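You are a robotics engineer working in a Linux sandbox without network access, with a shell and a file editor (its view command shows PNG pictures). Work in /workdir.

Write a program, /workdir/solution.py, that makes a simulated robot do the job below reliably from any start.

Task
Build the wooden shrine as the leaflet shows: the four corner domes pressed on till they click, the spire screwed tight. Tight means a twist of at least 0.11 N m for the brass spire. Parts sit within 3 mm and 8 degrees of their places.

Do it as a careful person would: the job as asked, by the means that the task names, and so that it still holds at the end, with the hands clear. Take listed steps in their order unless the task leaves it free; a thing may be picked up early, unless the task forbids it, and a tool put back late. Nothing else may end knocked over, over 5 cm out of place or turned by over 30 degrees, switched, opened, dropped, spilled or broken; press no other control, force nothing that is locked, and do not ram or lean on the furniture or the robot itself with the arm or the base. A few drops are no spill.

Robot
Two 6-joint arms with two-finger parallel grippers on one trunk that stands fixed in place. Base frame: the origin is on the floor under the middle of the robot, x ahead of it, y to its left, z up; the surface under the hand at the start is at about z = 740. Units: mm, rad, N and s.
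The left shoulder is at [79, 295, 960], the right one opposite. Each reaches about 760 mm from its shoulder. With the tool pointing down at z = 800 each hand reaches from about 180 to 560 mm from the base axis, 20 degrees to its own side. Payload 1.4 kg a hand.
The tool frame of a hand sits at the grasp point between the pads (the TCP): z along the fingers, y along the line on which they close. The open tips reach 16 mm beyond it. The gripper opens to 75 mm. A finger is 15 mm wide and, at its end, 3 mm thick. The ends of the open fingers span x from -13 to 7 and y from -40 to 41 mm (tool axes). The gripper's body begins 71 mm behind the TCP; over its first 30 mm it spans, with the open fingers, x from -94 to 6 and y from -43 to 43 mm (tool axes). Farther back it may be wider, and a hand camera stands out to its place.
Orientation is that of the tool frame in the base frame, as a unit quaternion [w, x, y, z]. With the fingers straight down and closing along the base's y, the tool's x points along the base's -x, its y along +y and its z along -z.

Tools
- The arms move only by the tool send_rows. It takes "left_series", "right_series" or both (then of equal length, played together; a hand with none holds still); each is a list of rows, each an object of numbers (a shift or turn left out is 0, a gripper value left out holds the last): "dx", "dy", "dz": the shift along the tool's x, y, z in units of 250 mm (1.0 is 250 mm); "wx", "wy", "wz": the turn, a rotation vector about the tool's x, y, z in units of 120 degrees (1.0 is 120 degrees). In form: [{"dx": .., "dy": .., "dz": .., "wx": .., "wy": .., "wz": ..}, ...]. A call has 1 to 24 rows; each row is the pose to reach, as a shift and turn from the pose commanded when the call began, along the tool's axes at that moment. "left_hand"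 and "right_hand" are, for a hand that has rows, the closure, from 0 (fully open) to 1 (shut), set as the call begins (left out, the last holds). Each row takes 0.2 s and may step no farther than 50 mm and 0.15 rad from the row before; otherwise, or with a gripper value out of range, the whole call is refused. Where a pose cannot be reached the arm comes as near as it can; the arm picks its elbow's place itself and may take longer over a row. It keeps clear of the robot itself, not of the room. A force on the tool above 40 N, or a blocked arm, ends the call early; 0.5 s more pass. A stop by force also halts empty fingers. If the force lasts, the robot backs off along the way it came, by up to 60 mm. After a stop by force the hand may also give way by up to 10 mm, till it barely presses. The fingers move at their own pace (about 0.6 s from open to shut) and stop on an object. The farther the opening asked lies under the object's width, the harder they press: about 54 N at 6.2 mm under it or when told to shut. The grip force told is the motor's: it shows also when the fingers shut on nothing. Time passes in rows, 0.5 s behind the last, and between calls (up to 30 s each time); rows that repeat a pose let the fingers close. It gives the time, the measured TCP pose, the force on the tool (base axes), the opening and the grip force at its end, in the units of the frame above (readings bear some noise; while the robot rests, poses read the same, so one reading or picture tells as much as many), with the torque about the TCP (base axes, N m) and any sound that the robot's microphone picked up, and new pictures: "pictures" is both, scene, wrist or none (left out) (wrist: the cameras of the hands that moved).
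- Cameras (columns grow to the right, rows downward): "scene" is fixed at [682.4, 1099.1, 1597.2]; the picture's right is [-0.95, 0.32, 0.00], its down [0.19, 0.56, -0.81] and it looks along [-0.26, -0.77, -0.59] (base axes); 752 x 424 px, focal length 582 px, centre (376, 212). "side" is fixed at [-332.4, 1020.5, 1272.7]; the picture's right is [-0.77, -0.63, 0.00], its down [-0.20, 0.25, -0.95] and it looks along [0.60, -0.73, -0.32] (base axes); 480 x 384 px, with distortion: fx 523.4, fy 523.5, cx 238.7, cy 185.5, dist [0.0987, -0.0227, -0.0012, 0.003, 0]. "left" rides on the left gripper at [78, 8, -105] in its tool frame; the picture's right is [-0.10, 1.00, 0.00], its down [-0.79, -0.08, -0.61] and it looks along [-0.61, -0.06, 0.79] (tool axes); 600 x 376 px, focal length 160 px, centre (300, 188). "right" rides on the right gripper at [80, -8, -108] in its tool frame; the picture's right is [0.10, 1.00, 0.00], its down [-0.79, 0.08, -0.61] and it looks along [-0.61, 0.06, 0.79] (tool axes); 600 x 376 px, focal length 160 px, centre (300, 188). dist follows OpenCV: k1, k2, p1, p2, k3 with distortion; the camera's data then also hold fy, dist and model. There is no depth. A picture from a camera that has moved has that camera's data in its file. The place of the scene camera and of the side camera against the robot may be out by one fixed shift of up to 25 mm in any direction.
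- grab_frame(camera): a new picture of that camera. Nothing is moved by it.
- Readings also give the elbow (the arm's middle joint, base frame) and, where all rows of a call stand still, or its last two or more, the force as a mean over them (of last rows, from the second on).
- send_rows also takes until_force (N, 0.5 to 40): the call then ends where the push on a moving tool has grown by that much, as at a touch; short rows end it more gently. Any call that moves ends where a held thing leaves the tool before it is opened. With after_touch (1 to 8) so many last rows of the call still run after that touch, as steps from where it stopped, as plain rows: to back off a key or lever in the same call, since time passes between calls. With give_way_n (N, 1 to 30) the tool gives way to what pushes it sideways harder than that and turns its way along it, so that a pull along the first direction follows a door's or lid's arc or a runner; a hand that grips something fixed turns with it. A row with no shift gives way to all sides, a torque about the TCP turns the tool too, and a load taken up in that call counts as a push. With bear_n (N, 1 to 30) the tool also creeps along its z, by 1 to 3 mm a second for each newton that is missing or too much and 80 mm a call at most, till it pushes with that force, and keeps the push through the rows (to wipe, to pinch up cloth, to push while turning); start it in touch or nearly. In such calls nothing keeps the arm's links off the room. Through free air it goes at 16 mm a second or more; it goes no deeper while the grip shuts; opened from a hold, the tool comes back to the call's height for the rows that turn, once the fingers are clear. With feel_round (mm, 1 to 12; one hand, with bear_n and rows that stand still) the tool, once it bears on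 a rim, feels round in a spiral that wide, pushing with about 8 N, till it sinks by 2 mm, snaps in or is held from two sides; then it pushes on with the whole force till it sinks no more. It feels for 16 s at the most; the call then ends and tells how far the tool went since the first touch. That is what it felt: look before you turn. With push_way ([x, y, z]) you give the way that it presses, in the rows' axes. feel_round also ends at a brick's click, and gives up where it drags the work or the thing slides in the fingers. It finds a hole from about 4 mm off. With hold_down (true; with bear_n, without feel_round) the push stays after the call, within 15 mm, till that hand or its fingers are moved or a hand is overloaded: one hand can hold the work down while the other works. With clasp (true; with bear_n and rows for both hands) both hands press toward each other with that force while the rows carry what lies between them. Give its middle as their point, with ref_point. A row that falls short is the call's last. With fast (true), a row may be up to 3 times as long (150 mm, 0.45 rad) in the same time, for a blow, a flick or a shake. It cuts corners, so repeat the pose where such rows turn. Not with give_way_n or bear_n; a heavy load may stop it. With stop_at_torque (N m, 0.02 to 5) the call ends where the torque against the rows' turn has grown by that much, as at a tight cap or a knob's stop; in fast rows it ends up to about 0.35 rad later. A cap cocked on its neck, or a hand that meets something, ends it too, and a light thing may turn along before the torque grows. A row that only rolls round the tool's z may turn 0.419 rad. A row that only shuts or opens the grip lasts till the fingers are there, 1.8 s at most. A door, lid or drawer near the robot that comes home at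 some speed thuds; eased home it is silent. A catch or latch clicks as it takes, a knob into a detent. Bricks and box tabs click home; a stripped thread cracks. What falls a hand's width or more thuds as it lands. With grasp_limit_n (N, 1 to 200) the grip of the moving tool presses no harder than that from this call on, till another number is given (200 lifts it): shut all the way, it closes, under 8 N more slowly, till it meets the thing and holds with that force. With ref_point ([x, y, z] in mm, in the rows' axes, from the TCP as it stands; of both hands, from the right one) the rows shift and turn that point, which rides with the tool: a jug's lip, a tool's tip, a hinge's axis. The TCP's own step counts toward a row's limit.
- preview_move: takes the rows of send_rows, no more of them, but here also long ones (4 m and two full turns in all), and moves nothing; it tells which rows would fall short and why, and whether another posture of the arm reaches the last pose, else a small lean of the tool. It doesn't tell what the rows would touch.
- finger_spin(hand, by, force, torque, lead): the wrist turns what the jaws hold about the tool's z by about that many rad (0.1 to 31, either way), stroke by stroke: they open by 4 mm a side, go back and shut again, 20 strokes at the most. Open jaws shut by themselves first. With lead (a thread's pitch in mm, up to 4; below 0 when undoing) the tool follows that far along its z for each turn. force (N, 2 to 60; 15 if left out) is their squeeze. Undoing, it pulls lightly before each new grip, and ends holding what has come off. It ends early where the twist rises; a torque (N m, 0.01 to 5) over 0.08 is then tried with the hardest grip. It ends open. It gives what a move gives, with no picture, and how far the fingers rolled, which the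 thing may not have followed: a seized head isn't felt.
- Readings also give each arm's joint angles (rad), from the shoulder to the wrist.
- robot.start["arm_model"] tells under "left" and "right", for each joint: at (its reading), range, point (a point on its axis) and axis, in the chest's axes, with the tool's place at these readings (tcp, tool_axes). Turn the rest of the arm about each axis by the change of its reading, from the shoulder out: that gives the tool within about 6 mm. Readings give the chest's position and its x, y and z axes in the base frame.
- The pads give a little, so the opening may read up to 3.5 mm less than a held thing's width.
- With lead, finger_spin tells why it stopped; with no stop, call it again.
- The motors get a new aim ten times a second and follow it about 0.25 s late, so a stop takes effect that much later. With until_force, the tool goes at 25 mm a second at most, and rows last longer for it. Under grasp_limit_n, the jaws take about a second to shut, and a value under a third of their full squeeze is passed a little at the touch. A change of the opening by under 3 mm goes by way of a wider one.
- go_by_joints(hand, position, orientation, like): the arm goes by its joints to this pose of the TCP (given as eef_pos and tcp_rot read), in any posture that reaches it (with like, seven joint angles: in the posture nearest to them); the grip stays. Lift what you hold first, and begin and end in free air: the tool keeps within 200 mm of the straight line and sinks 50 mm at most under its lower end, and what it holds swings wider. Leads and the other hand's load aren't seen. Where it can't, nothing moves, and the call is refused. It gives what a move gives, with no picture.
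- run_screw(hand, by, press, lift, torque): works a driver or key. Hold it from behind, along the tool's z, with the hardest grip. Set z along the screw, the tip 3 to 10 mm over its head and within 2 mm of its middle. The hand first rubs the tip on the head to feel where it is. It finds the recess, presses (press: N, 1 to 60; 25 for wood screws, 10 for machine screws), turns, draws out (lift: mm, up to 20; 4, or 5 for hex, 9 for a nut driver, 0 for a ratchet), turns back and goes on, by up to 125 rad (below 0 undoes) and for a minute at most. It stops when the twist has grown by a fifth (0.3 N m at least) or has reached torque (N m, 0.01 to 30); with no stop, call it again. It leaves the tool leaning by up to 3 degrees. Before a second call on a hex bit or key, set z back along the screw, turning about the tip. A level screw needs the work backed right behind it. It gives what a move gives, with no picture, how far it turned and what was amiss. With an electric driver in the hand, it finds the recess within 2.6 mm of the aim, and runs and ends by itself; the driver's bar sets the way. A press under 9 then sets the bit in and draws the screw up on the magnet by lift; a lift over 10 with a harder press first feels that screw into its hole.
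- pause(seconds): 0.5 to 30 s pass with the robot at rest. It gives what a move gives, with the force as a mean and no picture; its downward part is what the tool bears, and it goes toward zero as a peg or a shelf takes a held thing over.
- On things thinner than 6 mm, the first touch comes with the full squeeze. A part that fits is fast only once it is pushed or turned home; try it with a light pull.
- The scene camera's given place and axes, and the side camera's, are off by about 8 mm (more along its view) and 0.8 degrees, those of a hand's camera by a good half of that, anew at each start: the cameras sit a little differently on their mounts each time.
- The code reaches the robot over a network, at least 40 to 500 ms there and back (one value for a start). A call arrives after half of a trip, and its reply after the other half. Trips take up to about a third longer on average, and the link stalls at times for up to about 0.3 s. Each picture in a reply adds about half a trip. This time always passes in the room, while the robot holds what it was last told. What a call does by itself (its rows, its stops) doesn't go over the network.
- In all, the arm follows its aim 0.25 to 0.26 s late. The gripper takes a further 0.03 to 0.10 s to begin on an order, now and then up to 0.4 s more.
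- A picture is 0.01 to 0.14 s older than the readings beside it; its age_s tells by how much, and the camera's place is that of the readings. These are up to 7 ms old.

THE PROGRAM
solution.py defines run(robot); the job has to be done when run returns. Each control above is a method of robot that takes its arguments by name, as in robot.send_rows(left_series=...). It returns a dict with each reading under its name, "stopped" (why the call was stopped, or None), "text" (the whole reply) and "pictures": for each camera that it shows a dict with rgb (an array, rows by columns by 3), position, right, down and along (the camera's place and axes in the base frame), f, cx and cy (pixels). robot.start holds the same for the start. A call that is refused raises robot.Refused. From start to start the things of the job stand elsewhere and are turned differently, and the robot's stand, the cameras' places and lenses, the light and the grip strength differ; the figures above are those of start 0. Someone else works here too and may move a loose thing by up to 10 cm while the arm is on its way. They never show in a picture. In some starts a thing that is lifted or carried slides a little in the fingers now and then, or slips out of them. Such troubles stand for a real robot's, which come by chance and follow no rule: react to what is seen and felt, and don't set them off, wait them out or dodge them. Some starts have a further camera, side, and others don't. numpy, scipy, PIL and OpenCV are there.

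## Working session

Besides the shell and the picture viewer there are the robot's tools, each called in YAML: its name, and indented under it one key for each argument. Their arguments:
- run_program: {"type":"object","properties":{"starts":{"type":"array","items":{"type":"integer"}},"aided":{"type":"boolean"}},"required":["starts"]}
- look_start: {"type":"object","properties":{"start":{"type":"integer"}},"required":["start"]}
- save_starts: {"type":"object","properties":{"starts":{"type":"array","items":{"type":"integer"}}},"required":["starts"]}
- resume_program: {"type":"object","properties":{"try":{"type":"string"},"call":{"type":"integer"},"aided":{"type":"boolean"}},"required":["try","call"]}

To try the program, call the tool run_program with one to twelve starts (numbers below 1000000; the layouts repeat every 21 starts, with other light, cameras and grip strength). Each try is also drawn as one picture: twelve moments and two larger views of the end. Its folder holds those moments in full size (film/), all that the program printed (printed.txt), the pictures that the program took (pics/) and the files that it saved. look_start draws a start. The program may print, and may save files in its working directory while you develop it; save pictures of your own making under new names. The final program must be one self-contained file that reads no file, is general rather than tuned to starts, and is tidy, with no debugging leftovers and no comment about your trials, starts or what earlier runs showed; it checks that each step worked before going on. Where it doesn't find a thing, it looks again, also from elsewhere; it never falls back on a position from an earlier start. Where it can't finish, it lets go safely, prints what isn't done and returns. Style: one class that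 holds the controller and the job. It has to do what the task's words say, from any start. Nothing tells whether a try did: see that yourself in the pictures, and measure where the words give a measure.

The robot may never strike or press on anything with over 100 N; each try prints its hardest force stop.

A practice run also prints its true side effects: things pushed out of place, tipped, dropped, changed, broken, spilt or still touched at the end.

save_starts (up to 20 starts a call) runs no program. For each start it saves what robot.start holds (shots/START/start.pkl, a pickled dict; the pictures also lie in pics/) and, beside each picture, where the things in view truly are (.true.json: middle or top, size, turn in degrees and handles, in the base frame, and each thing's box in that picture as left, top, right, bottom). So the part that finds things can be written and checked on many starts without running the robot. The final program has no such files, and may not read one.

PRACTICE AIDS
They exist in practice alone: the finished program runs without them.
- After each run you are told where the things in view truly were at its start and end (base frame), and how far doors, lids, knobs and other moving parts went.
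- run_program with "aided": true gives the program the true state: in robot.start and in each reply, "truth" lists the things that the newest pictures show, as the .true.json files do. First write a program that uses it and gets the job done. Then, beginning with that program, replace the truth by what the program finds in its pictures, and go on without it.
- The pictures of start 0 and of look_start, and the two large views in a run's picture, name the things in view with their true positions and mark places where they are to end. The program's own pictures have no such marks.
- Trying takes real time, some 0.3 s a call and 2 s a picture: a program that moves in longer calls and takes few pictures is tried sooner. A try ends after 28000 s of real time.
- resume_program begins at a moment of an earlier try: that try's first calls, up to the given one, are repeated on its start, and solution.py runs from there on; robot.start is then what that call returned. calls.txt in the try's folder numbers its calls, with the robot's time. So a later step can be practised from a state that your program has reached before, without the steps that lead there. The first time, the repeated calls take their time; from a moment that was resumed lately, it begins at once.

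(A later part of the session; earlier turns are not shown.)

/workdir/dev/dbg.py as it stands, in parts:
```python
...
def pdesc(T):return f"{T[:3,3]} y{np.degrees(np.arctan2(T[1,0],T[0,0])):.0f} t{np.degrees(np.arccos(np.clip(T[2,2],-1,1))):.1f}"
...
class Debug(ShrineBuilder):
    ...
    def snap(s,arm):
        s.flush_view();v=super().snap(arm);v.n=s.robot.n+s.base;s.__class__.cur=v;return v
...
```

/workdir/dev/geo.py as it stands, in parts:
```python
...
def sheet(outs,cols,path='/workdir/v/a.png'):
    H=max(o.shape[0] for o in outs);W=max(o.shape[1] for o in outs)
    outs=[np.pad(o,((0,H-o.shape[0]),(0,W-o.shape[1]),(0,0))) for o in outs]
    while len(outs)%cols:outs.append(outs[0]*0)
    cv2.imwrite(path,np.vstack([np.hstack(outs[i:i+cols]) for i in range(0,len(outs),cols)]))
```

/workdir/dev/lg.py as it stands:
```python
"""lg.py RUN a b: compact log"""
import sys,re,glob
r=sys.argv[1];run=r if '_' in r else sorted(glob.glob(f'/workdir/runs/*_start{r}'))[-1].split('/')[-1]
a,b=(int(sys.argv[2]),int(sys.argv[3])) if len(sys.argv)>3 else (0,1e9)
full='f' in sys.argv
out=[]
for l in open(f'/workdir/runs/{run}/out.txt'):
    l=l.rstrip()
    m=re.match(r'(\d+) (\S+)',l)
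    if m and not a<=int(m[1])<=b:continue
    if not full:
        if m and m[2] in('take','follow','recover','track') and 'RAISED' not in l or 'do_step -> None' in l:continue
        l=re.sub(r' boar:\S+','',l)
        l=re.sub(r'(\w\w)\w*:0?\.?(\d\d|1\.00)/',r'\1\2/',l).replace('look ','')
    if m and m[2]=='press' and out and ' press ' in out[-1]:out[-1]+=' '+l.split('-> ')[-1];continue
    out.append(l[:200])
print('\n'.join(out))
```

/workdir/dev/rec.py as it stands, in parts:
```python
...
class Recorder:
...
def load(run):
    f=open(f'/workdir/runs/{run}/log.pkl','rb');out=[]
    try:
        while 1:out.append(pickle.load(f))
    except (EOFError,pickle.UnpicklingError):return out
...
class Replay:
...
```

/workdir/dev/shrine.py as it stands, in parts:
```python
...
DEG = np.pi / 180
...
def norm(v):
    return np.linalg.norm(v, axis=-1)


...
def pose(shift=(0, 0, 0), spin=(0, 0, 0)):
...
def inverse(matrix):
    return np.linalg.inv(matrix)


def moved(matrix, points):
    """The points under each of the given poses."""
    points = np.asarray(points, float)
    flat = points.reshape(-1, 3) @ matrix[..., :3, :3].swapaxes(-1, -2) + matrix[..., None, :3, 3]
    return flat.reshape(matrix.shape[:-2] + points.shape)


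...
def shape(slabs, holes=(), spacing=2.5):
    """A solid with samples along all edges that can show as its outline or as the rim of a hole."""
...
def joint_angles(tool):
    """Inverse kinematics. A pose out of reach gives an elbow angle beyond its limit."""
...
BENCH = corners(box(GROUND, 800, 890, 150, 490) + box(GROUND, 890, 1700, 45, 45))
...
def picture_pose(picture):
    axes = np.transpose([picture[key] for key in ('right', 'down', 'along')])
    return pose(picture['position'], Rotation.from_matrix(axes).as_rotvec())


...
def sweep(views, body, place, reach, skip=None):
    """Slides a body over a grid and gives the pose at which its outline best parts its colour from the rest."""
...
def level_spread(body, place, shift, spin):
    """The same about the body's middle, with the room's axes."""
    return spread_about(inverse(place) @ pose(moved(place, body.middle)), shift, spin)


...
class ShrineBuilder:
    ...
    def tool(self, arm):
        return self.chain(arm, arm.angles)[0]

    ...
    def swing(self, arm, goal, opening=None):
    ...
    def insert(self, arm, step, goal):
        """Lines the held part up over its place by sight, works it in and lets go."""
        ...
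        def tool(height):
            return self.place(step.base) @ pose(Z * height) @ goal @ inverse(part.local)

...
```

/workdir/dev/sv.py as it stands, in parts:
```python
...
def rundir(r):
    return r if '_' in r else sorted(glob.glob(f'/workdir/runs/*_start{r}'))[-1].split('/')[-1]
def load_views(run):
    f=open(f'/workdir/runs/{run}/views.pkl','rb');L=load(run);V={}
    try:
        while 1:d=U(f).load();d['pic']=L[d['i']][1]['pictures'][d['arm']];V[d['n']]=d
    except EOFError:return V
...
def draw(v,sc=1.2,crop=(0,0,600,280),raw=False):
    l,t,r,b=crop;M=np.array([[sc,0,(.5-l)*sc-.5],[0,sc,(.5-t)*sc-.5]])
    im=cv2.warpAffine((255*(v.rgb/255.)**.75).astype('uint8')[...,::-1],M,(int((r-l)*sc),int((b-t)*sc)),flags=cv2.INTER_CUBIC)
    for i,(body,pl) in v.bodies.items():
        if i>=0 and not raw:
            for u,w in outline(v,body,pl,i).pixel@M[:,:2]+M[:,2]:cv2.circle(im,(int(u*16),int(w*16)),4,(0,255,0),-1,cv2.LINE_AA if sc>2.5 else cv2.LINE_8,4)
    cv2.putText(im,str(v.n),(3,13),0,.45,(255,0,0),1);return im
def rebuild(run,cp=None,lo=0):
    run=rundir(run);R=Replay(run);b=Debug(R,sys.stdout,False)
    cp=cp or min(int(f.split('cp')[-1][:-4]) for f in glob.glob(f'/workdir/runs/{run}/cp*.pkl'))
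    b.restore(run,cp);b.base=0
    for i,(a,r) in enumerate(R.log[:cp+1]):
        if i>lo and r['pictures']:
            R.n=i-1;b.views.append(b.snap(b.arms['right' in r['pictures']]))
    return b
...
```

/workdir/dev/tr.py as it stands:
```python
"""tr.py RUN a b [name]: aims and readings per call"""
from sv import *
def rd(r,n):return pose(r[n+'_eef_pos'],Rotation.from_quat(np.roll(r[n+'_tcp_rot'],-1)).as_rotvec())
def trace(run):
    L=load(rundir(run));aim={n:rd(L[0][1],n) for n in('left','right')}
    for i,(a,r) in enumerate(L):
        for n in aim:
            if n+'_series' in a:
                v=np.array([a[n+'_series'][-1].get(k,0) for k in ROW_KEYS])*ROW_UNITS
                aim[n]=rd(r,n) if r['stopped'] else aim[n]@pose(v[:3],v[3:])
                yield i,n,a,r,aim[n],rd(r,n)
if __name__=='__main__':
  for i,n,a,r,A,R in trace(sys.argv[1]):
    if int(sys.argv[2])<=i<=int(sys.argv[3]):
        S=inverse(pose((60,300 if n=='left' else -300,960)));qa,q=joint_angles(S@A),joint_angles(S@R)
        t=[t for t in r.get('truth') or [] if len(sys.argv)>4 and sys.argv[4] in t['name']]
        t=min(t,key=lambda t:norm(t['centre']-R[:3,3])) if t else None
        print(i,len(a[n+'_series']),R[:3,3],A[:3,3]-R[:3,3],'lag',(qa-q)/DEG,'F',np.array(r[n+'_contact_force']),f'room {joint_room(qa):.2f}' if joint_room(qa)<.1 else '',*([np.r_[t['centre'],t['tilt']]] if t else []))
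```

```bash
cd /workdir/dev; python3 lg.py 13 60 125 | grep -v identify | cut -c1-100 | tr '\n' ';'; python3 - <<'E'
from sv import *
L=load(rundir('13'));last=None
for i,(a,r) in enumerate(L):
  for t in r.get('truth') or []:
    if 'plinth' in t['name'] and t['centre']!=last:last=t['centre'];print(i,last,t['yaw'],t['tilt'])
V=load_views(rundir('13'));last=np.eye(4)
for n,d in V.items():
  P_=d['bodies'].get(120,(0,last))[1]
  if norm(P_[:3,3]-last[:3,3])>3:print(n,d['arm'],pdesc(P_));last=P_
E
```

```text
60 l pl00/0.0/0.0 ro78/0.8/0.2;62 l pl57/1.9/0.2 ro78/1.6/0.2;65 r pl74/3.0/0.5 ro63/0.8/0.1;67 r pl86/3.8/0.6 ro96/0.9/0.1;70 l pl78/1.8/0.2 ro79/1.9/0.2;72 l pl65/2.0/0.2 ro77/0.7/0.1;74 l pl00/0.0/0.0 ro00/0.0/0.0;76 l ro73/1.2/0.1;79 r pl94/3.0/0.3 ro82/0.5/0.1;82 l pl71/0.4/0.0 ro80/0.2/0.1;82 register small tier17 [389.1 117.5 748.7] y146 t1.0 -> None;82 register large tier15 [650.1 193.8 739. ] y35 t0.4 -> None;82 register middle tier16 [405.7 249.1 748.3] y60 t1.2 -> None;84 l pl83/0.4/0.1 ro86/0.5/0.1;86 l pl72/2.4/0.2 ro76/0.5/0.0;88 l pl54/0.7/0.1 ro82/0.3/0.0;91 r pl89/0.7/0.1 ro94/0.1/0.0;93 r pl81/1.8/0.2 ro49/0.2/0.0;95 r pl93/0.7/0.1 ro00/0.0/0.0;97 r pl74/1.1/0.1;99 r pl00/0.0/0.0;99 register dome11 [296.9 -56.  749. ] y-5 t0.4 -> None;99 register lamp4 [ 444.4 -223.3  748.9] y-1 t0.2 -> None;99 register dome12 [ 313.7 -157.7  748.6] y-3 t0.5 -> None;99 register spire18 [314.9 237.  747.6] y2 t0.1 -> None;99 register dome13 [380.4  12.6 748.7] y3 t0.2 -> None;99 register lamp5 [ 500.7 -494.2  748.9] y-6 t0.1 -> None;99 register dome14 [263.8 228.5 739.2] y7 t0.1 -> None;101 r;103 r pl79/1.6/0.2;105 r pl83/0.7/0.2 ro00/0.0/0.0;107 r pl92/1.1/0.1 ro00/0.0/0.0;109 r pl93/0.9/0.1 ro91/0.4/0.0;111 r pl14/0.0/0.0 pl96/0.0/0.1 ro04/0.0/0.0;114 l pl18/0.0/0.0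 ro63/1.4/0.1;116 l pl38/0.0/0.0 ro74/0.3/0.0;118 l pl00/0.0/0.0 ro78/1.4/0.2;120 l pl00/0.0/0.0 ro70/0.4/0.1;123 r pl25/0.0/0.0 ro62/0.2/0.0;125 r pl23/0.0/0.0 ro00/0.0/0.0;125 register seat0 [ 326.8 -275.4  752.2] y175 t0.2 -> None;125 == surveyed cpu 140 clock 376.90;125 == step 0 seat cpu 140 clock 376.90;125 plan seat0 -> <right w50 c6.3 last=True [ 504.3 -100.7  795.7] y180 t4.1 lean14>;0 [479.0, -110.0, 766.0] -90.0 0
3 left [ 475.8 -109.1  748.8] y1 t0.6
5 left [ 469.9 -111.5  748.9] y-0 t0.7
7 left [ 470.5 -116.2  749. ] y1 t1.5
9 left [ 474.9 -118.1  749.1] y1 t1.6
11 left [ 470.8 -117.5  749.2] y0 t1.2
13 left [ 466.7 -116.2  749.3] y-0 t0.9
18 right [ 464.7 -113.4  748.9] y-0 t0.7
24 right [ 466.6 -110.4  748.8] y0 t0.7
28 right [ 460.4 -111.   749. ] y0 t0.7
32 right [ 462.7 -108.4  749. ] y0 t0.1
45 right [ 469.8 -107.1  751.3] y0 t0.4
58 left [ 466.  -107.8  749.9] y0 t0.0
67 right [ 461.7 -109.1  749.7] y-0 t0.3
111 right [ 488.1 -100.1  766.5] y-0 t4.0
168 right [ 464.  -109.4  749.2] y-0 t0.1
```

```bash
cd /workdir/dev; python3 sv.py 13 111 45 s=1.2 c=0,0,600,376
```

```text
(no output)
```

View /workdir/v/a.png

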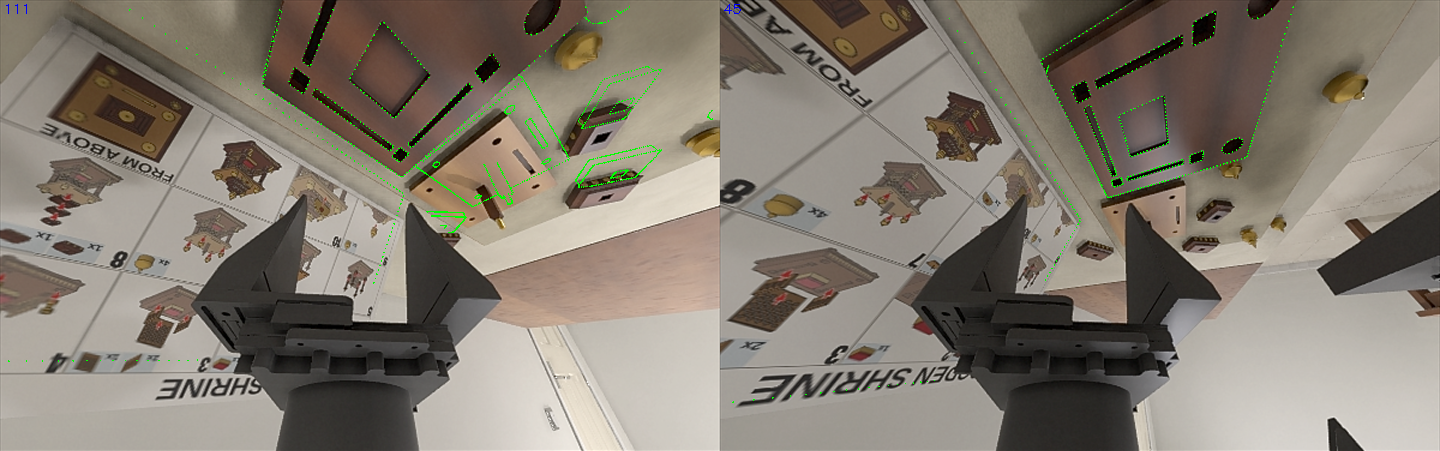

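```bash
cd /workdir/dev; cat > t1.py <<'E'
from tr import *
L=load(rundir('13'))
M={n:inverse(rd(L[0][1],n))@picture_pose(L[0][1]['pictures'][n]) for n in('left','right')}
for i in (43,45,109,111,178,190,212):
    r=L[i][1]
    if not r['pictures']:continue
    n=list(r['pictures'])[0];p=r['pictures'][n];S=inverse(pose((60,300 if n=='left' else -300,960)))
    A=rd(L[i-1][1],n);B=picture_pose(p)@inverse(M[n])
    with np.printoptions(precision=2):print(i,A[:3,3],B[:3,3]-A[:3,3],joint_angles(S@B),{k:v for k,v in p.items() if k=='age_s'},L[i-1][1][n+'_contact_force'],L[i-1][1][n+'_torque'],len(L[i-1][0][n+'_series']))
print(L[110][1]['text'][-600:])
for t in L[0][1]['truth']:print(t['name'],t['centre'],t.get('size')) if 'leaf' in t['name'] or 'board' in t['name'] or 'stand' in t['name'] else 0
E
python3 t1.py; python3 tr.py 13 108 114; tail -5 ../runs/023_start13/printed.txt | cut -c1-300; ls ../runs/023_start13/
```

```text
43 [320.4 -68.3 905.7] [-0.55  0.35 -0.1 ] [ 0.75  0.41  0.05 -0.55 -0.03  0.04] {'age_s': 0.111} [-0.9, -0.9, -0.4] [0.02, -0.04, 0.0] 14
45 [ 568.4 -127.9  911.4] [-2.96  0.09 -4.66] [ 0.32  0.96 -0.87 -0.43  0.2   0.71] {'age_s': 0.109} [7.5, 2.5, 0.5] [-0.11, 0.01, -0.05] 8
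109 [377.5 -55.1 911. ] [-0.55  0.32 -0.32] [ 0.68  0.61 -0.28 -0.42 -0.03  0.1 ] {'age_s': 0.113} [4.5, 3.4, 0.8] [0.01, 0.05, -0.03] 14
111 [571.9 -80.7 925. ] [-4.48 -2.   -4.21] [ 0.41  1.   -0.97 -0.47  0.01  0.12] {'age_s': 0.094} [-10.8, -4.7, -3.1] [0.01, -0.1, -0.05] 7
178 [607.8 -65.9 851.7] [-2.71 -0.83 -4.69] [ 0.35  1.15 -0.95 -0.65  0.39  0.9 ] {'age_s': 0.094} [-11.4, -3.3, -0.7] [0.02, 0.02, 0.01] 6
190 [ 555.3 -565.7  917.2] [-0.76 -0.   -0.95] [-0.55  1.04 -1.01 -0.4   0.41  1.03] {'age_s': 0.106} [-9.9, 6.6, -2.3] [-0.06, -0.06, -0.01] 7
212 [ 593.3 -416.1  965.6] [0.99 0.67 1.22] [-0.14  0.9  -0.94 -0.4  -0.44 -0.83] {'age_s': 0.11} [-8.9, 0.0, -3.0] [0.05, -0.06, 0.07] 18
 74.9
left_gripper_force: 0.0
left_joint angles: [-0.298, -0.152, 0.0, 1.536, 1.407, 1.567, 0.0]
left_elbow: [41.2, 294.1, 1221.0]
right_eef_pos: [571.9, -80.7, 925.0]
right_tcp_rot: [0.229, -0.254, 0.939, 0.039]
right_contact_force: [-10.8, -4.7, -3.1]
right_torque: [0.01, -0.1, -0.05]
right_opening: 74.9
right_gripper_force: 0.1
right_joint angles: [0.41, 0.997, 0.0, 0.592, 1.086, 1.559, -0.117]
right_elbow: [282.1, -204.2, 1103.9]
right joints allow a turn about the tool's z of: [2.094, -1.92]
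chest position: [-0.1, 0.0, 960.0]
chest axes: [[1.0, 0.0, 0.0], [0.0, 1.0, 0.0], [0.0, 0.0, 1.0]]
108 14 [377.5 -55.1 911. ] [-1.2  0.9 -3. ] lag [ 0.2  0.4  0.2 -0.1  0.1  0.3] F [4.5 3.4 0.8] 
110 7 [571.9 -80.7 925. ] [-2.3 -0.6 -6.5] lag [ 0.   1.8 -2.3  2.1  0.1 -0.1] F [-10.8  -4.7  -3.1] room 0.09
112 13 [ 300.8 -373.6 1090.8] [-2.1 -0.2 -3.1] lag [-0.3 -0.2  0.8 -0.1  0.  -0.3] F [ 2.9 -0.7  4.7] 
113 12 [572.5 149.8 905.4] [ 2.3 -0.6 -1. ] lag [ 0.   0.7 -0.9  0.3 -0.2 -0.7] F [-6.3  2.2 -1. ] 
out of time
0 166
calls.txt
cp125.pkl
cp147.pkl
cp239.pkl
film
film.png
log.pkl
out.txt
pics
printed.txt
solution.py
views.pkl
```

```bash
cd /workdir/dev; cat > t1.py <<'E'
from tr import *
L=load(rundir('13'));V=load_views(rundir('13'))
P0=V[109]['bodies'][120][1];P1=V[111]['bodies'][120][1]
T=V[111]['tool'];T2=P0@inverse(P1)@T
S=inverse(pose((60,-300,960)))
print(T[:3,3],T2[:3,3],(joint_angles(S@T2)-joint_angles(S@T))/DEG)
for i,n,a,r,A,R in trace('13'):
    if i==108:A0=A
    if i==110:
        for w in a[n+'_series']:
            v=np.array([w[k] for k in ROW_KEYS])*ROW_UNITS;B=A0@pose(v[:3],v[3:]);print(B[:3,3],joint_angles(S@B)/DEG)
        print(joint_angles(S@R)/DEG)
print([L[i][1]['clock'] for i in (108,109,110,111,112)])
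E
python3 t1.py; sed -n 108,113p ../runs/023_start13/calls.txt | cut -c1-120
```

```text
[550.1 -94.1 910.7] [534.9 -99.6 888.1] [ 0.  -1.   6.6 -1.4  0.2  0. ]
[389.7 -52.9 911.3] [ 38.1  36.3 -18.5 -24.4  -1.5   6. ]
[416.5 -50.5 912.5] [ 36.1  39.4 -24.  -24.6  -1.2   6.1]
[455.4 -50.8 914.1] [ 33.1  44.  -32.1 -25.   -0.8   6.2]
[494.5 -55.9 915.6] [ 30.   48.8 -40.5 -25.3  -0.3   6.3]
[531.6 -65.6 917. ] [ 26.9  53.5 -48.9 -25.6   0.1   6.4]
[555.7 -74.8 918. ] [ 24.8  56.8 -54.6 -25.8   0.5   6.5]
[569.6 -81.3 918.5] [ 23.6  58.7 -58.  -26.    0.7   6.5]
[ 23.5  56.9 -55.7 -28.    0.6   6.6]
[343.4, 343.4, 346.3, 346.3, 350.8]
108 343.4 s send_rows
109 343.7 s grab_frame
110 346.3 s send_rows
111 346.6 s grab_frame
112 350.8 s send_rows
113 354.1 s send_rows
```

```bash
cd /workdir; cp solution.py dev/runner.py; cat > solution.py <<'E'
import sys; sys.path.insert(0,'/workdir/dev')
from dbg import *
def run(robot):
    b=Debug(Recorder(robot));arm=b.arms[1];b.unknown_height=0
    b.obstacles=lambda *a:BENCH
    for el in (-58,-45):
        b.swing(arm,np.array([38.1,36.3,-18.5,-24.4,-1.5,6])*DEG)
        b.swing(arm,np.array([23.6,58.7-(el+58)*.55,el,-26,.7,6.5])*DEG)
        o=[arm.angles[1:4]/DEG]
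        for k in range(8):
            v=b.snap(arm);o.append(arm.angles[1:4]/DEG)
        print(*o)
    r=robot.go_by_joints(hand='right',position=[float(x) for x in arm.reading[:3,3]],orientation=np.roll(Rotation.from_matrix(arm.reading[:3,:3]).as_quat(),1).tolist())
    print(arm.reading[:3,3],r['right_eef_pos'],r['clock'],b.robot.last['clock'],[l for l in r['text'].splitlines() if ':' not in l[:24]])
E
```

```text
(no output)
```

run_program:
  starts: [13]
  aided: true

```text
start 13: the program ran to its end; ended at 20 s after 21 calls; force stops 0; side effects: none; picture: runs/024_start13/film.png
truly, at the start (base frame, mm): shrine plinth middle [479.0, -110.0, 766.0], turned -90.0 degrees; red shrine seat middle [344.0, -226.0, 762.0], turned 85.0 degrees; fretted back screen middle [495.0, -410.0, 808.0], turned -90.0 degrees; side railing middle [420.0, -301.0, 776.0], turned -90.0 degrees; small shrine lamp middle [516.0, -495.0, 767.0], turned -31.0 degrees; side railing middle [420.0, -409.0, 776.0], turned -90.0 degrees; small shrine lamp middle [460.0, -224.0, 767.0], turned -62.0 degrees; shrine pillar middle [575.0, -327.0, 827.0], turned -90.0 degrees; shrine pillar middle [575.0, -379.0, 827.0], turned -90.0 degrees; shrine pillar middle [575.0, -431.0, 827.0], turned -90.0 degrees; shrine pillar middle [575.0, -483.0, 827.0], turned -90.0 degrees; shrine roof middle [520.0, 95.0, 791.0], turned -90.0 degrees; large tower tier middle [664.0, 192.0, 750.0], turned -56.0 degrees; middle tower tier middle [421.0, 247.0, 759.0], turned -30.0 degrees; small tower tier middle [405.0, 116.0, 759.0], turned 56.0 degrees; brass arch crest middle [495.0, -285.0, 772.0], turned -90.0 degrees
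truly, at the end (base frame, mm): shrine plinth middle [479.0, -110.0, 766.0], turned -90.0 degrees; red shrine seat middle [344.0, -226.0, 762.0], turned 85.0 degrees; fretted back screen middle [495.0, -410.0, 808.0], turned -90.0 degrees; side railing middle [420.0, -301.0, 776.0], turned -90.0 degrees; small shrine lamp middle [516.0, -495.0, 767.0], turned -31.0 degrees; side railing middle [420.0, -409.0, 776.0], turned -90.0 degrees; small shrine lamp middle [460.0, -224.0, 767.0], turned -62.0 degrees; shrine pillar middle [575.0, -327.0, 827.0], turned -90.0 degrees; shrine pillar middle [575.0, -379.0, 827.0], turned -90.0 degrees; shrine pillar middle [575.0, -431.0, 827.0], turned -90.0 degrees; shrine pillar middle [575.0, -483.0, 827.0], turned -90.0 degrees; shrine roof middle [520.0, 95.0, 791.0], turned -90.0 degrees; large tower tier middle [664.0, 192.0, 750.0], turned -56.0 degrees; middle tower tier middle [421.0, 247.0, 759.0], turned -30.0 degrees; small tower tier middle [405.0, 116.0, 759.0], turned 56.0 degrees; brass arch crest middle [495.0, -285.0, 772.0], turned -90.0 degrees
[ 58.5 -58.4 -26.7] [ 58.4 -58.6 -26.9] [ 59.1 -58.3 -25.9] [ 59.1 -58.3 -25.9] [ 58.9 -58.5 -26. ] [ 58.9 -58.5 -26. ] [ 58.9 -58.5 -26. ] [ 58.9 -58.6 -26. ] [ 58.9 -58.5 -26. ]
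[ 51.4 -44.9 -25.7] [ 51.3 -45.2 -25.8] [ 51.3 -45.2 -25.8] [ 51.3 -45.2 -25.8] [ 51.3 -45.2 -25.8] [ 51.3 -45.2 -25.8] [ 51.3 -45.2 -25.8] [ 51.3 -45.2 -25.8] [ 51.3 -45.2 -25.8]
[ 536.6 -102.8  917.5] [536.6, -102.9, 915.9] 19.7 14.3 []
```

```bash
cd /workdir/dev; cat > t1.py <<'E'
from tr import *
b=rebuild('023_start13',125,9999)
V=load_views('023_start13');b.plinth.local=V[109]['bodies'][120][1]
L=load('024_start13');b.robot=Replay('024_start13');out=[]
for i in (3,4,10):
    b.robot.n=i-1;v=b.snap(b.arms[1]);v.bodies={k:x for k,x in v.bodies.items() if k>=120};out.append(draw(v,.8))
    print(L[i][1]['pictures']['right']['age_s'])
print(L[2][1]['right_contact_force'],L[2][1]['clock']-L[1][1]['clock'])
geo.sheet(out,3)
E
python3 t1.py
```

```text
0.098
0.11
0.105
[-10.3, -4.3, -3.2] 2.1
```

View /workdir/v/a.png

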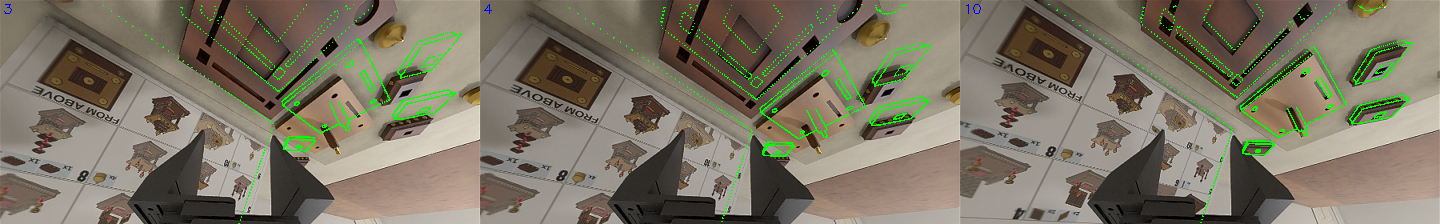

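```bash
cd /workdir/dev; cat > t1.py <<'E'
from tr import *
b=rebuild('023_start13',125,9999)
V=load_views('023_start13');P0=b.plinth.local=V[109]['bodies'][120][1]
L=load('024_start13');b.robot=Replay('024_start13');S=inverse(pose((60,-300,960)))
for i,(a,r) in enumerate(L):
  if i and r['pictures']:
    b.robot.n=i-1;v=b.snap(b.arms[1]);body=PLINTH.shape
    g=sweep([v],body,P0,45,120)[1]
    for k in range(2):f=fit([v],body,g,level_spread(body,g,10,3),120);g=f.place
    T=b.tool(b.arms[1]);T2=P0@inverse(g)@T
    print(i,f'{f.score:.2f}',T2[:3,3]-T[:3,3],(joint_angles(S@T2)-joint_angles(S@T))/DEG,b.arms[1].reading[:3,3])
E
python3 t1.py; cut -c1-30 ../runs/024_start13/calls.txt | tr '\n' ' '
```

```text
3 0.91 [-23.4  -8.2 -29.4] [ 0.1 -1.7  9.2 -1.3  0.2  0. ] [577.3 -84.7 925.1]
4 0.92 [-16.5  -5.7 -22.1] [ 0.  -2.1  8.6 -2.5  0.2  0.1] [572.  -86.5 916.4]
5 0.93 [-8.9 -2.6 -8.1] [ 0.1 -3.7  8.7 -4.1  0.1 -0. ] [572.  -86.5 916.4]
6 0.93 [-5.9 -1.7 -1.9] [ 0.  -4.6  9.1 -4.9  0.1  0. ] [573.1 -85.9 918.8]
7 0.93 [-5.8 -1.7 -2. ] [ 0.  -4.5  9.1 -4.9  0.1  0. ] [573.1 -85.9 918.9]
8 0.93 [-5.8 -1.7 -2. ] [ 0.  -4.5  9.  -4.9  0.1  0. ] [573.1 -85.9 919. ]
9 0.93 [-5.9 -1.7 -1.9] [ 0.  -4.6  9.2 -5.   0.1  0. ] [573.2 -85.9 919. ]
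10 0.92 [-5.9 -1.6 -1.9] [ 0.1 -4.6  9.2 -5.   0.1 -0. ] [573.2 -85.9 919. ]
13 0.94 [-1.1  0.9 -0. ] [ 0.2 -0.4  0.8 -0.5 -0.1 -0. ] [ 536.6 -102.8  917.4]
14 0.94 [-1.   0.9 -0.2] [ 0.2 -0.4  0.7 -0.4 -0.1 -0. ] [ 536.6 -102.8  917.5]
15 0.94 [-1.   0.9 -0.1] [ 0.2 -0.4  0.8 -0.4 -0.1 -0. ] [ 536.6 -102.8  917.5]
16 0.94 [-0.9  0.8 -0.2] [ 0.1 -0.3  0.7 -0.4 -0.1 -0. ] [ 536.6 -102.8  917.5]
17 0.94 [-1.   0.8 -0.1] [ 0.1 -0.4  0.8 -0.5 -0.1 -0. ] [ 536.6 -102.8  917.5]
18 0.94 [-1.   0.7 -0.2] [ 0.1 -0.4  0.9 -0.5 -0.1 -0. ] [ 536.6 -102.8  917.5]
19 0.94 [-0.9  0.7 -0.2] [ 0.1 -0.4  0.7 -0.4 -0.   0. ] [ 536.6 -102.8  917.5]
20 0.94 [-0.8  0.6 -0.2] [ 0.1 -0.3  0.6 -0.4  0.   0. ] [ 536.6 -102.8  917.5]
1 3.6 s send_rows 2 5.7 s send_rows 3 6.0 s grab_frame 4 6.5 s grab_frame 5 7.0 s grab_frame 6 7.6 s grab_frame 7 8.1 s grab_frame 8 8.8 s grab_frame 9 9.3 s grab_frame 10 9.9 s grab_frame 11 12.3 s send_rows 12 14.3 s send_rows 13 14.6 s grab_frame 14 15.2 s grab_frame 15 15.8 s grab_frame 16 16.3 s grab_frame 17 16.8 s grab_frame 18 17.4 s grab_frame 19 17.9 s grab_frame 20 18.4 s grab_frame 21 19.7 s go_by_joints 
```

```bash
cd /workdir/dev; cat > t1.py <<'E'
from tr import *
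import re
rows=[]
for d in sorted(glob.glob('/workdir/runs/023*_start*')):
  run=d.split('/')[-1];Q={}
  for i,n,aa,r,A,R in trace(run):Q[i+1]=(joint_angles(inverse(pose((60,300 if n=='left' else -300,960)))@R),len(aa[n+'_series']),n)
  for l in open(d+'/out.txt'):
    w=l.split()
    if len(w)>3 and w[1]=='look' and int(w[0]) in Q and int(w[0])>32:
        S=[(float(a),float(b)) for a,b in re.findall(r'(?:plin|boar|roof):([\d.]+)/([\d.]+)',l) if float(a)>0]
        if S:rows.append((run[9:],int(w[0]),*Q[int(w[0])],max(s[0] for s in S),max(s[1] for s in S)))
for lo in np.arange(-1.2,.3,.1):
    R=[r for r in rows if lo<=r[2][2]<lo+.1]
    if R:print(f'{lo:.1f}',len(R),np.percentile([r[6] for r in R],[50,90,100]),'lost',sum(r[5]<.45 for r in R))
for r in rows:
    if r[2][2]<-.85:print(r[0],r[1],r[4][0],f'{r[2][2]:.2f}',*r[3:4],*r[5:],end=' | ')
E
python3 t1.py; python3 - <<'E'
from rec import *
for j in load('024_start13')[0][1]['arm_model']['right']['joints']:print(j['at'],j['range'],end=';')
E
```

```text
-1.1 4 [0.5 5.6 7.5] lost 2
-1.0 19 [0.6 2.1 3.5] lost 3
-0.9 23 [1.5 2.4 9.8] lost 2
-0.8 24 [1.1 2.5 5.1] lost 0
-0.7 41 [1.1 2.4 2.8] lost 0
-0.6 67 [0.8 2.  6.9] lost 1
-0.5 85 [0.9 1.8 3.9] lost 2
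-0.4 105 [0.8 1.9 5.6] lost 1
-0.3 128 [0.9 1.8 8.6] lost 0
-0.2 113 [0.8 1.4 3.4] lost 2
-0.1 85 [0.9 1.6 7.6] lost 0
0.0 103 [1.  1.6 9.1] lost 1
0.1 82 [ 0.9  1.8 11.8] lost 3
0.2 107 [0.9 1.8 3.5] lost 1
0 36 r -0.91 7 0.48 3.5 | 10 36 r -0.97 8 0.17 0.0 | 10 48 l -0.94 16 0.89 3.1 | 10 109 r -1.03 18 0.67 1.0 | 12 36 r -0.93 8 0.48 0.0 | 13 45 r -0.88 8 0.87 9.8 | 13 111 r -0.97 7 0.96 0.0 | 13 120 l -0.96 8 0.7 0.4 | 13 178 r -0.93 6 0.12 0.0 | 13 198 r -1.04 7 0.09 0.0 | 13 212 r -0.93 18 0.17 0.0 | 13 216 r -1.04 17 0.77 7.5 | 13 236 r -1.05 8 0.08 0.0 | 15 36 r -0.86 8 0.44 0.0 | 15 44 r -0.94 7 0.82 1.6 | 15 57 l -0.86 8 0.83 2.5 | 15 85 l -0.98 6 0.82 1.6 | 15 125 l -0.93 4 0.82 0.6 | 5 36 r -0.87 8 0.47 0.0 | 5 477 r -0.98 17 0.66 1.8 | 5 480 r -0.87 1 0.68 0.5 | 6 36 r -0.88 8 0.53 2.0 | 6 61 l -0.89 15 0.69 1.5 | 6 98 r -0.97 11 0.87 0.3 | 8 38 r -0.92 10 0.96 0.5 | 8 44 r -0.96 8 0.89 1.6 | 8 103 r -0.93 7 0.98 0.4 | 8 254 r -0.91 16 0.78 1.3 | 8 264 r -0.92 6 0.81 1.8 | 9 113 r -0.86 7 0.48 0.3 | 9 122 r -0.92 11 0.77 1.0 | Traceback (most recent call last):
  File "<stdin>", line 2, in <module>
KeyError: 'joints'
```

```bash
cd /workdir/dev; cat > fin.py <<'E'
"""fin.py NNN: last true misfit of each part (mm in the plinth's frame)"""
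from sv import *
NAMES={'seat':SEAT,'screen':SCREEN,'railing':RAILING,'lamp':LAMP,'pillar':PILLAR,'roof':ROOF,'large':TIERS[0],'middle':TIERS[1],'small tower':TIERS[2],'crest':CREST}
def final(run):
    L=load(run);last={}
    for a,r in L:
        T=r.get('truth') or []
        pl=[t for t in T if 'plinth' in t['name']]
        if not pl:continue
        B=pose(np.array(pl[0]['centre'])-17*Z,Z*(pl[0]['yaw']+90)*DEG)
        for i,(sort,base,goal,_,_) in enumerate(STEPS):
            g=moved((pose((16,0,149)) if base is ROOF else np.eye(4))@goal,sort.shape.middle)
            for t in T:
                if any(k in t['name'] and s is sort for k,s in NAMES.items()):
                    d=moved(inverse(B),t['centre'])-g
                    if norm(d)<14:last[i]=(d,t['tilt'],(t['yaw']-pl[0]['yaw']+45)%90-45 if sort is not LAMP else 0)
    return last
if __name__=='__main__':
  for d in sorted(glob.glob(f'/workdir/runs/{sys.argv[1]}_*'),key=lambda d:int(d.split('start')[-1])):
    f=final(d.split('/')[-1])
    print(d.split('start')[-1],len(f),*[f"{STEPS[i][0].name[:6]}({v[0][0]:.0f},{v[0][1]:.0f},{v[0][2]:.0f} t{v[1]} y{v[2]:.0f})" for i,v in sorted(f.items()) if norm(v[0])>1.9 or v[1]>1 or abs(v[2])>3])
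E
python3 fin.py 023; python3 fin.py 022; python3 - <<'E'
from sv import *
L=load(rundir('9'))
for t in L[-1][1]['truth'] or L[-2][1]['truth']:
    if 'screen' in t['name']:print(t)
E
```

```text
0 11 back s(-5,0,-0 t5 y0)
2 0
5 13
6 11 back s(-5,0,0 t5 y0)
8 15
9 15 back s(-5,-0,-0 t5 y0)
10 5
11 10
12 15 back s(-4,0,0 t5 y0)
13 0
14 0
15 10
0 2 back s(-4,-7,11 t2 y-1)
1 5
3 6
4 3 railin(3,3,11 t3 y1)
7 3
8 6
{'name': 'fretted back screen', 'centre': [310.0, -68.0, 829.0], 'size': [90.0, 6.0, 112.0], 'yaw': 97.0, 'tilt': 5, 'foot_top_z': [773.0, 885.0]}
```

```bash
cd /workdir/dev; cat > t1.py <<'E'
from tr import *
for s in '0 6 8 9 10 11 12'.split():
    run='023_start'+s;L=load(run);last=None;o=[]
    st=[l.split()[0]+l.split()[4][:2] for l in open(f'/workdir/runs/{run}/out.txt') if '== step' in l][1:11]
    for i,(a,r) in enumerate(L):
        T=r.get('truth') or []
        pl=[t for t in T if 'plinth' in t['name']];sc=[t for t in T if 'screen' in t['name']]
        if pl and sc:
            B=pose(np.array(pl[0]['centre'])-17*Z,Z*(pl[0]['yaw']+90)*DEG);d=moved(inverse(B),sc[0]['centre'])-[63,0,80]
            k=(sc[0]['tilt'],round(d[0]/2))
            h=[v for kk,v in a.items() if kk.endswith('_hand')]
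            if norm(d)<18 and (k!=last):o.append(f"{i}{'o' if h else ''}:x{d[0]:.0f}z{d[2]:.0f}t{k[0]}");last=k
    print(s,*st);print('   ',*o)
E
python3 t1.py
```

```text
0 128ba 155ra 175ra 224la 245la 269pi 291pi 318pi 339pi 430ro
    140:x-5z10t1 143:x-0z10t1 144:x0z12t3 145:x2z12t2 146:x1z12t3 147:x1z12t2 148:x2z12t4 149:x-0z2t3 150:x0z0t1 153o:x-4z0t4 154:x-0z0t0 308:x1z-0t0 309:x0z-0t0 310:x-1z-0t1 311:x-2z-0t2 312:x-3z-0t3 333:x-3z-0t4 336:x-4z-0t4 358:x-4z-0t5
6 139ba 162ra 184ra 203la 231la 253pi 272pi 293pi 316pi 338ro
    152:x1z15t1 153:x0z14t0 156:x3z1t3 157:x0z0t1 160o:x0z0t0 287:x-3z0t3 355:x-3z0t4 373:x-4z0t5
8 140ba 161ra 182ra 202la 224la 244pi 264pi 285pi 305pi 325ro
    152:x2z11t1 153:x0z13t0 156:x-1z0t1 159o:x0z0t0 279:x-2z0t2 383o:x1z0t1 384:x0z0t0 403:x-1z0t1 404:x0z0t0 413:x0z1t1 414:x0z0t0 423:x-1z0t1 426:x0z0t0 752:x0z0t1 754o:x-1z0t0
9 160ba 183ra 209ra 230la 250la 273pi 293pi 317pi 341pi 366ro
    172:x1z17t0 174:x1z10t0 175:x-2z10t3 176:x4z9t3 177:x-3z4t3 178:x1z-0t0 181o:x-2z-0t3 182:x1z-0t0 309:x-4z-0t5
10 164ba 190ra 212ra 238la 261la 279pi
    176:x0z15t1 178:x-1z10t0 179:x2z9t3 180:x-4z10t3 181:x2z9t3 182:x-4z10t3 183:x2z9t3 184:x-3z4t3 185:x0z0t0
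11 117ba 158ra 168ra 190la 210la 233pi 254pi 278pi 301pi 321ro
    128:x-0z16t0 134o:x3z0t3 149:x-0z16t0 156o:x2z0t2 207:x0z0t0
12 119ba 139ra 160ra 181la 201la 225pi 248pi 271pi 294pi 316ro
    131:x-1z15t1 137o:x0z0t0 264:x-3z0t3 287:x-3z0t4 334o:x-4z0t5
```

```bash
cd /workdir/dev; cat er.py | head -30; python3 lg.py 0 339 392 | cut -c1-170;  python3 er.py 0 350 375 9
```

```text
"""er.py RUN a b PART: estimated against true pose of a part, in the plinth's frame"""
from sv import *
NAMES={0:'seat',1:'screen',2:'railing',3:'railing',4:'lamp',5:'lamp',6:'pillar',7:'pillar',8:'pillar',9:'pillar',10:'roof',15:'large',16:'middle',17:'small tow',19:'crest'}
run=rundir(sys.argv[1]);V=load_views(run);L=load(run);k=int(sys.argv[4]);pl=None
for n,d in V.items():
    T=L[d['i']][1]['truth'];pl=next((t for t in T if 'plinth' in t['name']),pl)
    if int(sys.argv[2])<=n<=int(sys.argv[3]) and 138+6*k in d['bodies']:
        body,M=d['bodies'][138+6*k];rel=inverse(d['bodies'][120][1])@M
        e=moved(rel,body.middle);h=inverse(d['tool'])@M
        P=pose(np.array(pl['centre'])-17*Z,Z*(pl['yaw']+90)*DEG)
        ts=[(moved(inverse(P),t['centre']),t) for t in T if NAMES.get(k,'--') in t['name']]
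        t=min(ts,key=lambda t:norm(t[0]-e)) if ts else None
        print(n,'est',e,f'tilt {np.arccos(rel[2,2])/DEG:.1f}','true',*((t[0],t[1]['tilt']) if t else ()),'in hand',h[:3,3],f'{np.arctan2(h[0,2],-h[2,2])/DEG:.1f}')
339 r pl72/1.2/0.1 ro69/0.1/0.0 pi66/0.3/0.1
339 aside 0.2 above -0.3 angle 0.1
339 == step 9 pillar cpu 133 clock 547.80
339 plan pillar9 -> <right w22 c6.0 last=True [402.6 -22.9 770.9] y80 t0.1 lean30>
341 r pl37/0.0/0.0 pi80/0.5/0.2
343 r pl00/0.0/0.0 pi74/0.3/0.2
349 r pl00/0.0/0.0 pi77/1.2/0.4
351 r pl72/1.4/0.2 ro62/0.5/0.1 pi71/0.5/0.1
354 r pl70/0.3/0.0 ro58/0.3/0.0 pi70/0.1/0.1
356 r pl75/1.7/0.1 ro60/0.2/0.0 pi69/0.1/0.1
364 stir pillar False -1.0,-1.1,10.9 ~-2.0,0.7,11.0 ~-1.4,-1.8,10.9 ~-1.3,-0.1,11.2 ~-0.9,-2.1,11.1 ~-1.0,0.6,10.8 ~-0.1,-1.9,11.2 ~-0.9,0.6,11.0
364 aside 5.1 above 10.8 angle 3.5
366 r pl71/1.3/0.1 ro63/0.1/0.0 pi69/0.1/0.1
367 r pl67/0.2/0.1 ro64/0.2/0.0 pi70/0.1/0.0
370 r pl69/0.8/0.1 ro60/0.5/0.1 pi71/0.1/0.2
378 stir pillar False -2.2,-1.3,11.3 ~-2.3,-1.2,11.2 ~-1.8,-1.3,11.7 ~-2.3,-0.7,11.2 ~-1.1,-1.1,11.4 ~-0.0,-1.1,10.9 ~-0.2,-1.1,11.5 ~0.1,0.6,4.2
378 aside 5.1 above 4.1 angle 3.9
380 r pl71/0.4/0.0 ro60/0.2/0.0 pi71/0.1/0.2
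381 r pl71/0.3/0.0 ro58/0.1/0.0 pi70/0.0/0.0
383 r pl68/0.6/0.1 ro59/0.3/0.0 pi69/0.0/0.0
391 stir pillar False -1.2,-1.2,11.1 ~-0.9,-2.6,11.0 ~-1.1,0.2,10.9 ~-0.1,-2.0,11.0 ~-0.9,0.7,11.4 ~0.1,-2.7,11.1 ~-1.0,0.3,11.0 ~-0.0,-3.1,11.0
391 aside 6.3 above 11.0 angle 2.6
351 est [-32.4 -60.9 130. ] tilt 0.4 true [-31.7 -62.2 131. ] 1 in hand [ 61.1  -0.3 118.6] -29.9
354 est [-33.1 -58.9 111.2] tilt 0.3 true [-32.1 -60.2 112. ] 0 in hand [ 61.   -0.4 118.7] -29.8
356 est [-32.4 -58.3 112.7] tilt 0.4 true [-32.1 -60.2 114. ] 0 in hand [ 61.   -0.4 118.7] -29.9
366 est [-31.6 -54.8 120.3] tilt 3.7 true [-30.7 -56.9 121. ] 4 in hand [ 61.2  -0.3 118.7] -30.0
367 est [-31.4 -54.8 120.2] tilt 3.8 true [-30.7 -56.9 121. ] 4 in hand [ 61.2  -0.3 118.8] -30.1
370 est [-33.1 -57.6 116.7] tilt 0.4 true [-32.5 -58.3 117. ] 0 in hand [ 61.1  -0.3 118.8] -29.9
```

```bash
cd /workdir/dev; python3 lg.py 6 345 410 | grep stir | cut -c1-170;  python3 er.py 6 350 400 10 | cut -c1-70; python3 lg.py 9 366 378 | cut -c1-140; python3 tr.py 9 368 376 roof; python3 lg.py 9 512 523 | cut -c1-140; python3 lg.py 12 368 412 | grep -v identify| cut -c1-110
```

```text
361 stir roof False 0.6,0.0,23.7 ~-0.5,-2.9,22.7 ~3.0,4.5,23.2 ~-2.7,-2.7,22.3 ~3.6,5.4,24.2 ~-4.2,-4.2,22.3 ~2.3,7.1,23.1 ~-0.0,-6.4,22.9
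377 stir roof False -0.5,-2.0,23.5 ~3.1,0.2,22.9 ~-3.3,-1.8,23.3 ~2.6,1.9,22.0 ~-4.5,-0.7,22.0 ~3.9,0.9,22.6 ~-4.6,-2.4,22.6 ~2.4,2.2,21.6
390 stir roof False 1.0,-1.4,24.1 ~-1.2,-2.8,22.3 ~1.1,3.5,23.3 ~-2.5,-2.2,21.8 ~1.5,4.7,23.0 ~-0.9,-6.4,22.5 ~2.2,6.7,23.5 ~-3.3,-7.8,22.4
404 stir roof True 0.0,0.9,19.9 ~-3.5,5.1,6.0 -0.2,0.8,1.8
366 r pl70/0.4/0.2 ro79/0.3/0.0 pi73/0.5/0.6
366 aside 0.5 above 0.1 angle 0.6
366 == step 10 roof cpu 173 clock 793.40
366 plan roof10 -> <left w12 c12.1 last=False [478.1 155.3 749. ] y-61 t0.0 lean30>
369 l pl83/1.4/0.0 ro02/0.0/0.0 ro80/0.0/0.0
372 l pl82/2.1/0.2 ro31/0.0/0.0 ro87/0.0/0.0
375 take RAISED the roof is not in the fingers
375 do_step RAISED the roof is not in the fingers
368 11 [494.6 152.7 838.6] [-0.8 -0.7 -3. ] lag [-0.2  0.4 -0.  -0.   0.4  0.2] F [-0.7  0.4  0. ]  [481. 187. 791.   0.]
370 6 [484.3 176.6 808.1] [-9.3 16.6 -9.8] lag [ 1.   0.7  0.8  1.6  1.8 -0.6] F [ 5.  -4.4  2.3]  [482. 193. 791.   0.]
371 2 [480.4 192.4 803.5] [-14.3  12.7 -15.6] lag [ 0.4  1.8  0.3  2.3  1.6 -0.7] F [-0.1 -0.6  1.8]  [481. 209. 791.   0.]
373 3 [479.8 209.3 792.2] [-12.9  17.7 -13.9] lag [ 1.1  1.3  1.   1.3  2.1 -0.6] F [-0.9 -2.4  3.8]  [487. 230. 791.   0.]
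374 1 [478.2 217.4 789.9] [-10.2  15.   -8.7] lag [ 1.   0.7  0.8  1.3  1.7 -0.5] F [-4.9 -2.   4.4]  [488. 238. 791.   0.]
375 2 [474.7 226.5 786.5] [-6.7  5.9 -5.3] lag [ 0.2  0.5  0.4  0.8  1.1 -0.2] F [ 0.4  0.5 -0.5]  [488. 238. 791.   0.]
376 2 [471.6 227.2 785.3] [-3.6  5.2 -4.1] lag [ 0.2  0.3  0.5  0.   1.  -0.2] F [-0.7 -0.3  0.7]  [488. 243. 791.   0.]
512 l pl00/0.0/0.0 ro65/0.5/0.0 do90/0.0/0.3
514 stir dome True -0.3,0.5,4.8 1.1,0.0,-0.2
515 heard: snap
516 l pl24/0.0/0.0 ro74/0.4/0.2 do91/0.2/0.2
519 aside 1.1 above 0.7 angle 0.7
520 l pl54/1.5/0.2 ro65/0.8/0.1 do90/0.4/0.2
520 aside 0.2 above 0.3 angle 0.2
520 == step 15 large tier cpu 195 clock 1042.10
520 plan large tier15 -> <left w57 c7.3 last=True [350.6 -66.  910.1] y7 t0.0 lean40>
522 l pl00/0.0/0.0 ro00/0.0/0.0 la17/0.0/0.0
522 take RAISED the large tier is not where it was
522 do_step RAISED the large tier is not where it was
369 heard: snap
369 stir dome True -0.1,-0.6,4.5 0.0,-0.4,-0.2
370 r pl95/1.1/0.1 ro61/0.3/0.1 do81/0.1/0.4
373 aside 0.7 above 0.4 angle 0.6
374 r pl87/0.4/0.1 ro75/0.4/0.1 do74/0.7/0.3
374 aside 0.4 above 0.5 angle 0.3
374 == step 13 dome cpu 150 clock 618.90
374 plan dome14 -> <right w23 c6.6 last=True [ 384.3 -101.6  909.8] y-60 t0.1 lean20>
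376 r pl75/2.2/0.6 ro91/1.6/0.5 do00/0.0/0.0
376 take RAISED the dome is not where it was
376 do_step RAISED the dome is not where it was
381 l pl78/2.2/0.4 ro67/0.7/0.1
384 r pl60/0.6/0.1 ro67/0.4/0.3
386 r pl54/1.1/0.2 ro79/0.3/0.1
389 l pl76/2.9/0.4 ro90/0.1/0.0
389 register dome14 [288.2  56.5 749.9] y3 t0.2 -> None
389 plan dome14 -> <right w23 c6.7 last=True [ 384.8 -101.6  909.6] y-15 t0.1 lean20>
392 r pl82/0.2/0.1 ro00/0.0/0.0 do74/0.7/0.1
394 r pl98/0.2/0.1 ro00/0.0/0.0 do65/0.2/0.4
398 r pl80/0.4/0.1 ro00/0.0/0.0 do94/0.5/1.5
400 r pl60/1.0/0.1 ro77/0.2/0.1 do91/0.1/0.4
403 r pl63/0.2/0.0 ro78/0.2/0.1 do79/0.1/0.3
405 heard: snap
405 stir dome True 0.3,-1.6,3.4 -1.1,-0.8,0.0
406 r pl61/0.6/0.1 ro78/0.5/0.1 do85/0.1/0.3
409 aside 2.5 above 0.6 angle 0.3
410 r pl65/0.4/0.0 ro77/0.7/0.1 do73/0.7/0.6
410 aside 0.4 above 0.4 angle 0.6
410 == step 14 dome cpu 156 clock 679.30
410 plan dome12 -> None
410 do_step RAISED the dome is out of reach
412 plan dome12 -> None
412 do_step RAISED the dome is out of reachTraceback (most recent call last):
  File "/workdir/dev/er.py", line 4, in <module>
    run=rundir(sys.argv[1]);V=load_views(run);L=load(run);k=int(sys.argv[4]);pl=None
                              ~~~~~~~~~~^^^^^
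  File "/workdir/dev/sv.py", line 9, in load_views
    while 1:d=U(f).load();d['pic']=L[d['i']][1]['pictures'][d['arm']];V[d['n']]=d
                                   ~~~~~~~~~~~~~~~~~~~~~~~~^^^^^^^^^^
KeyError: 'left'
```

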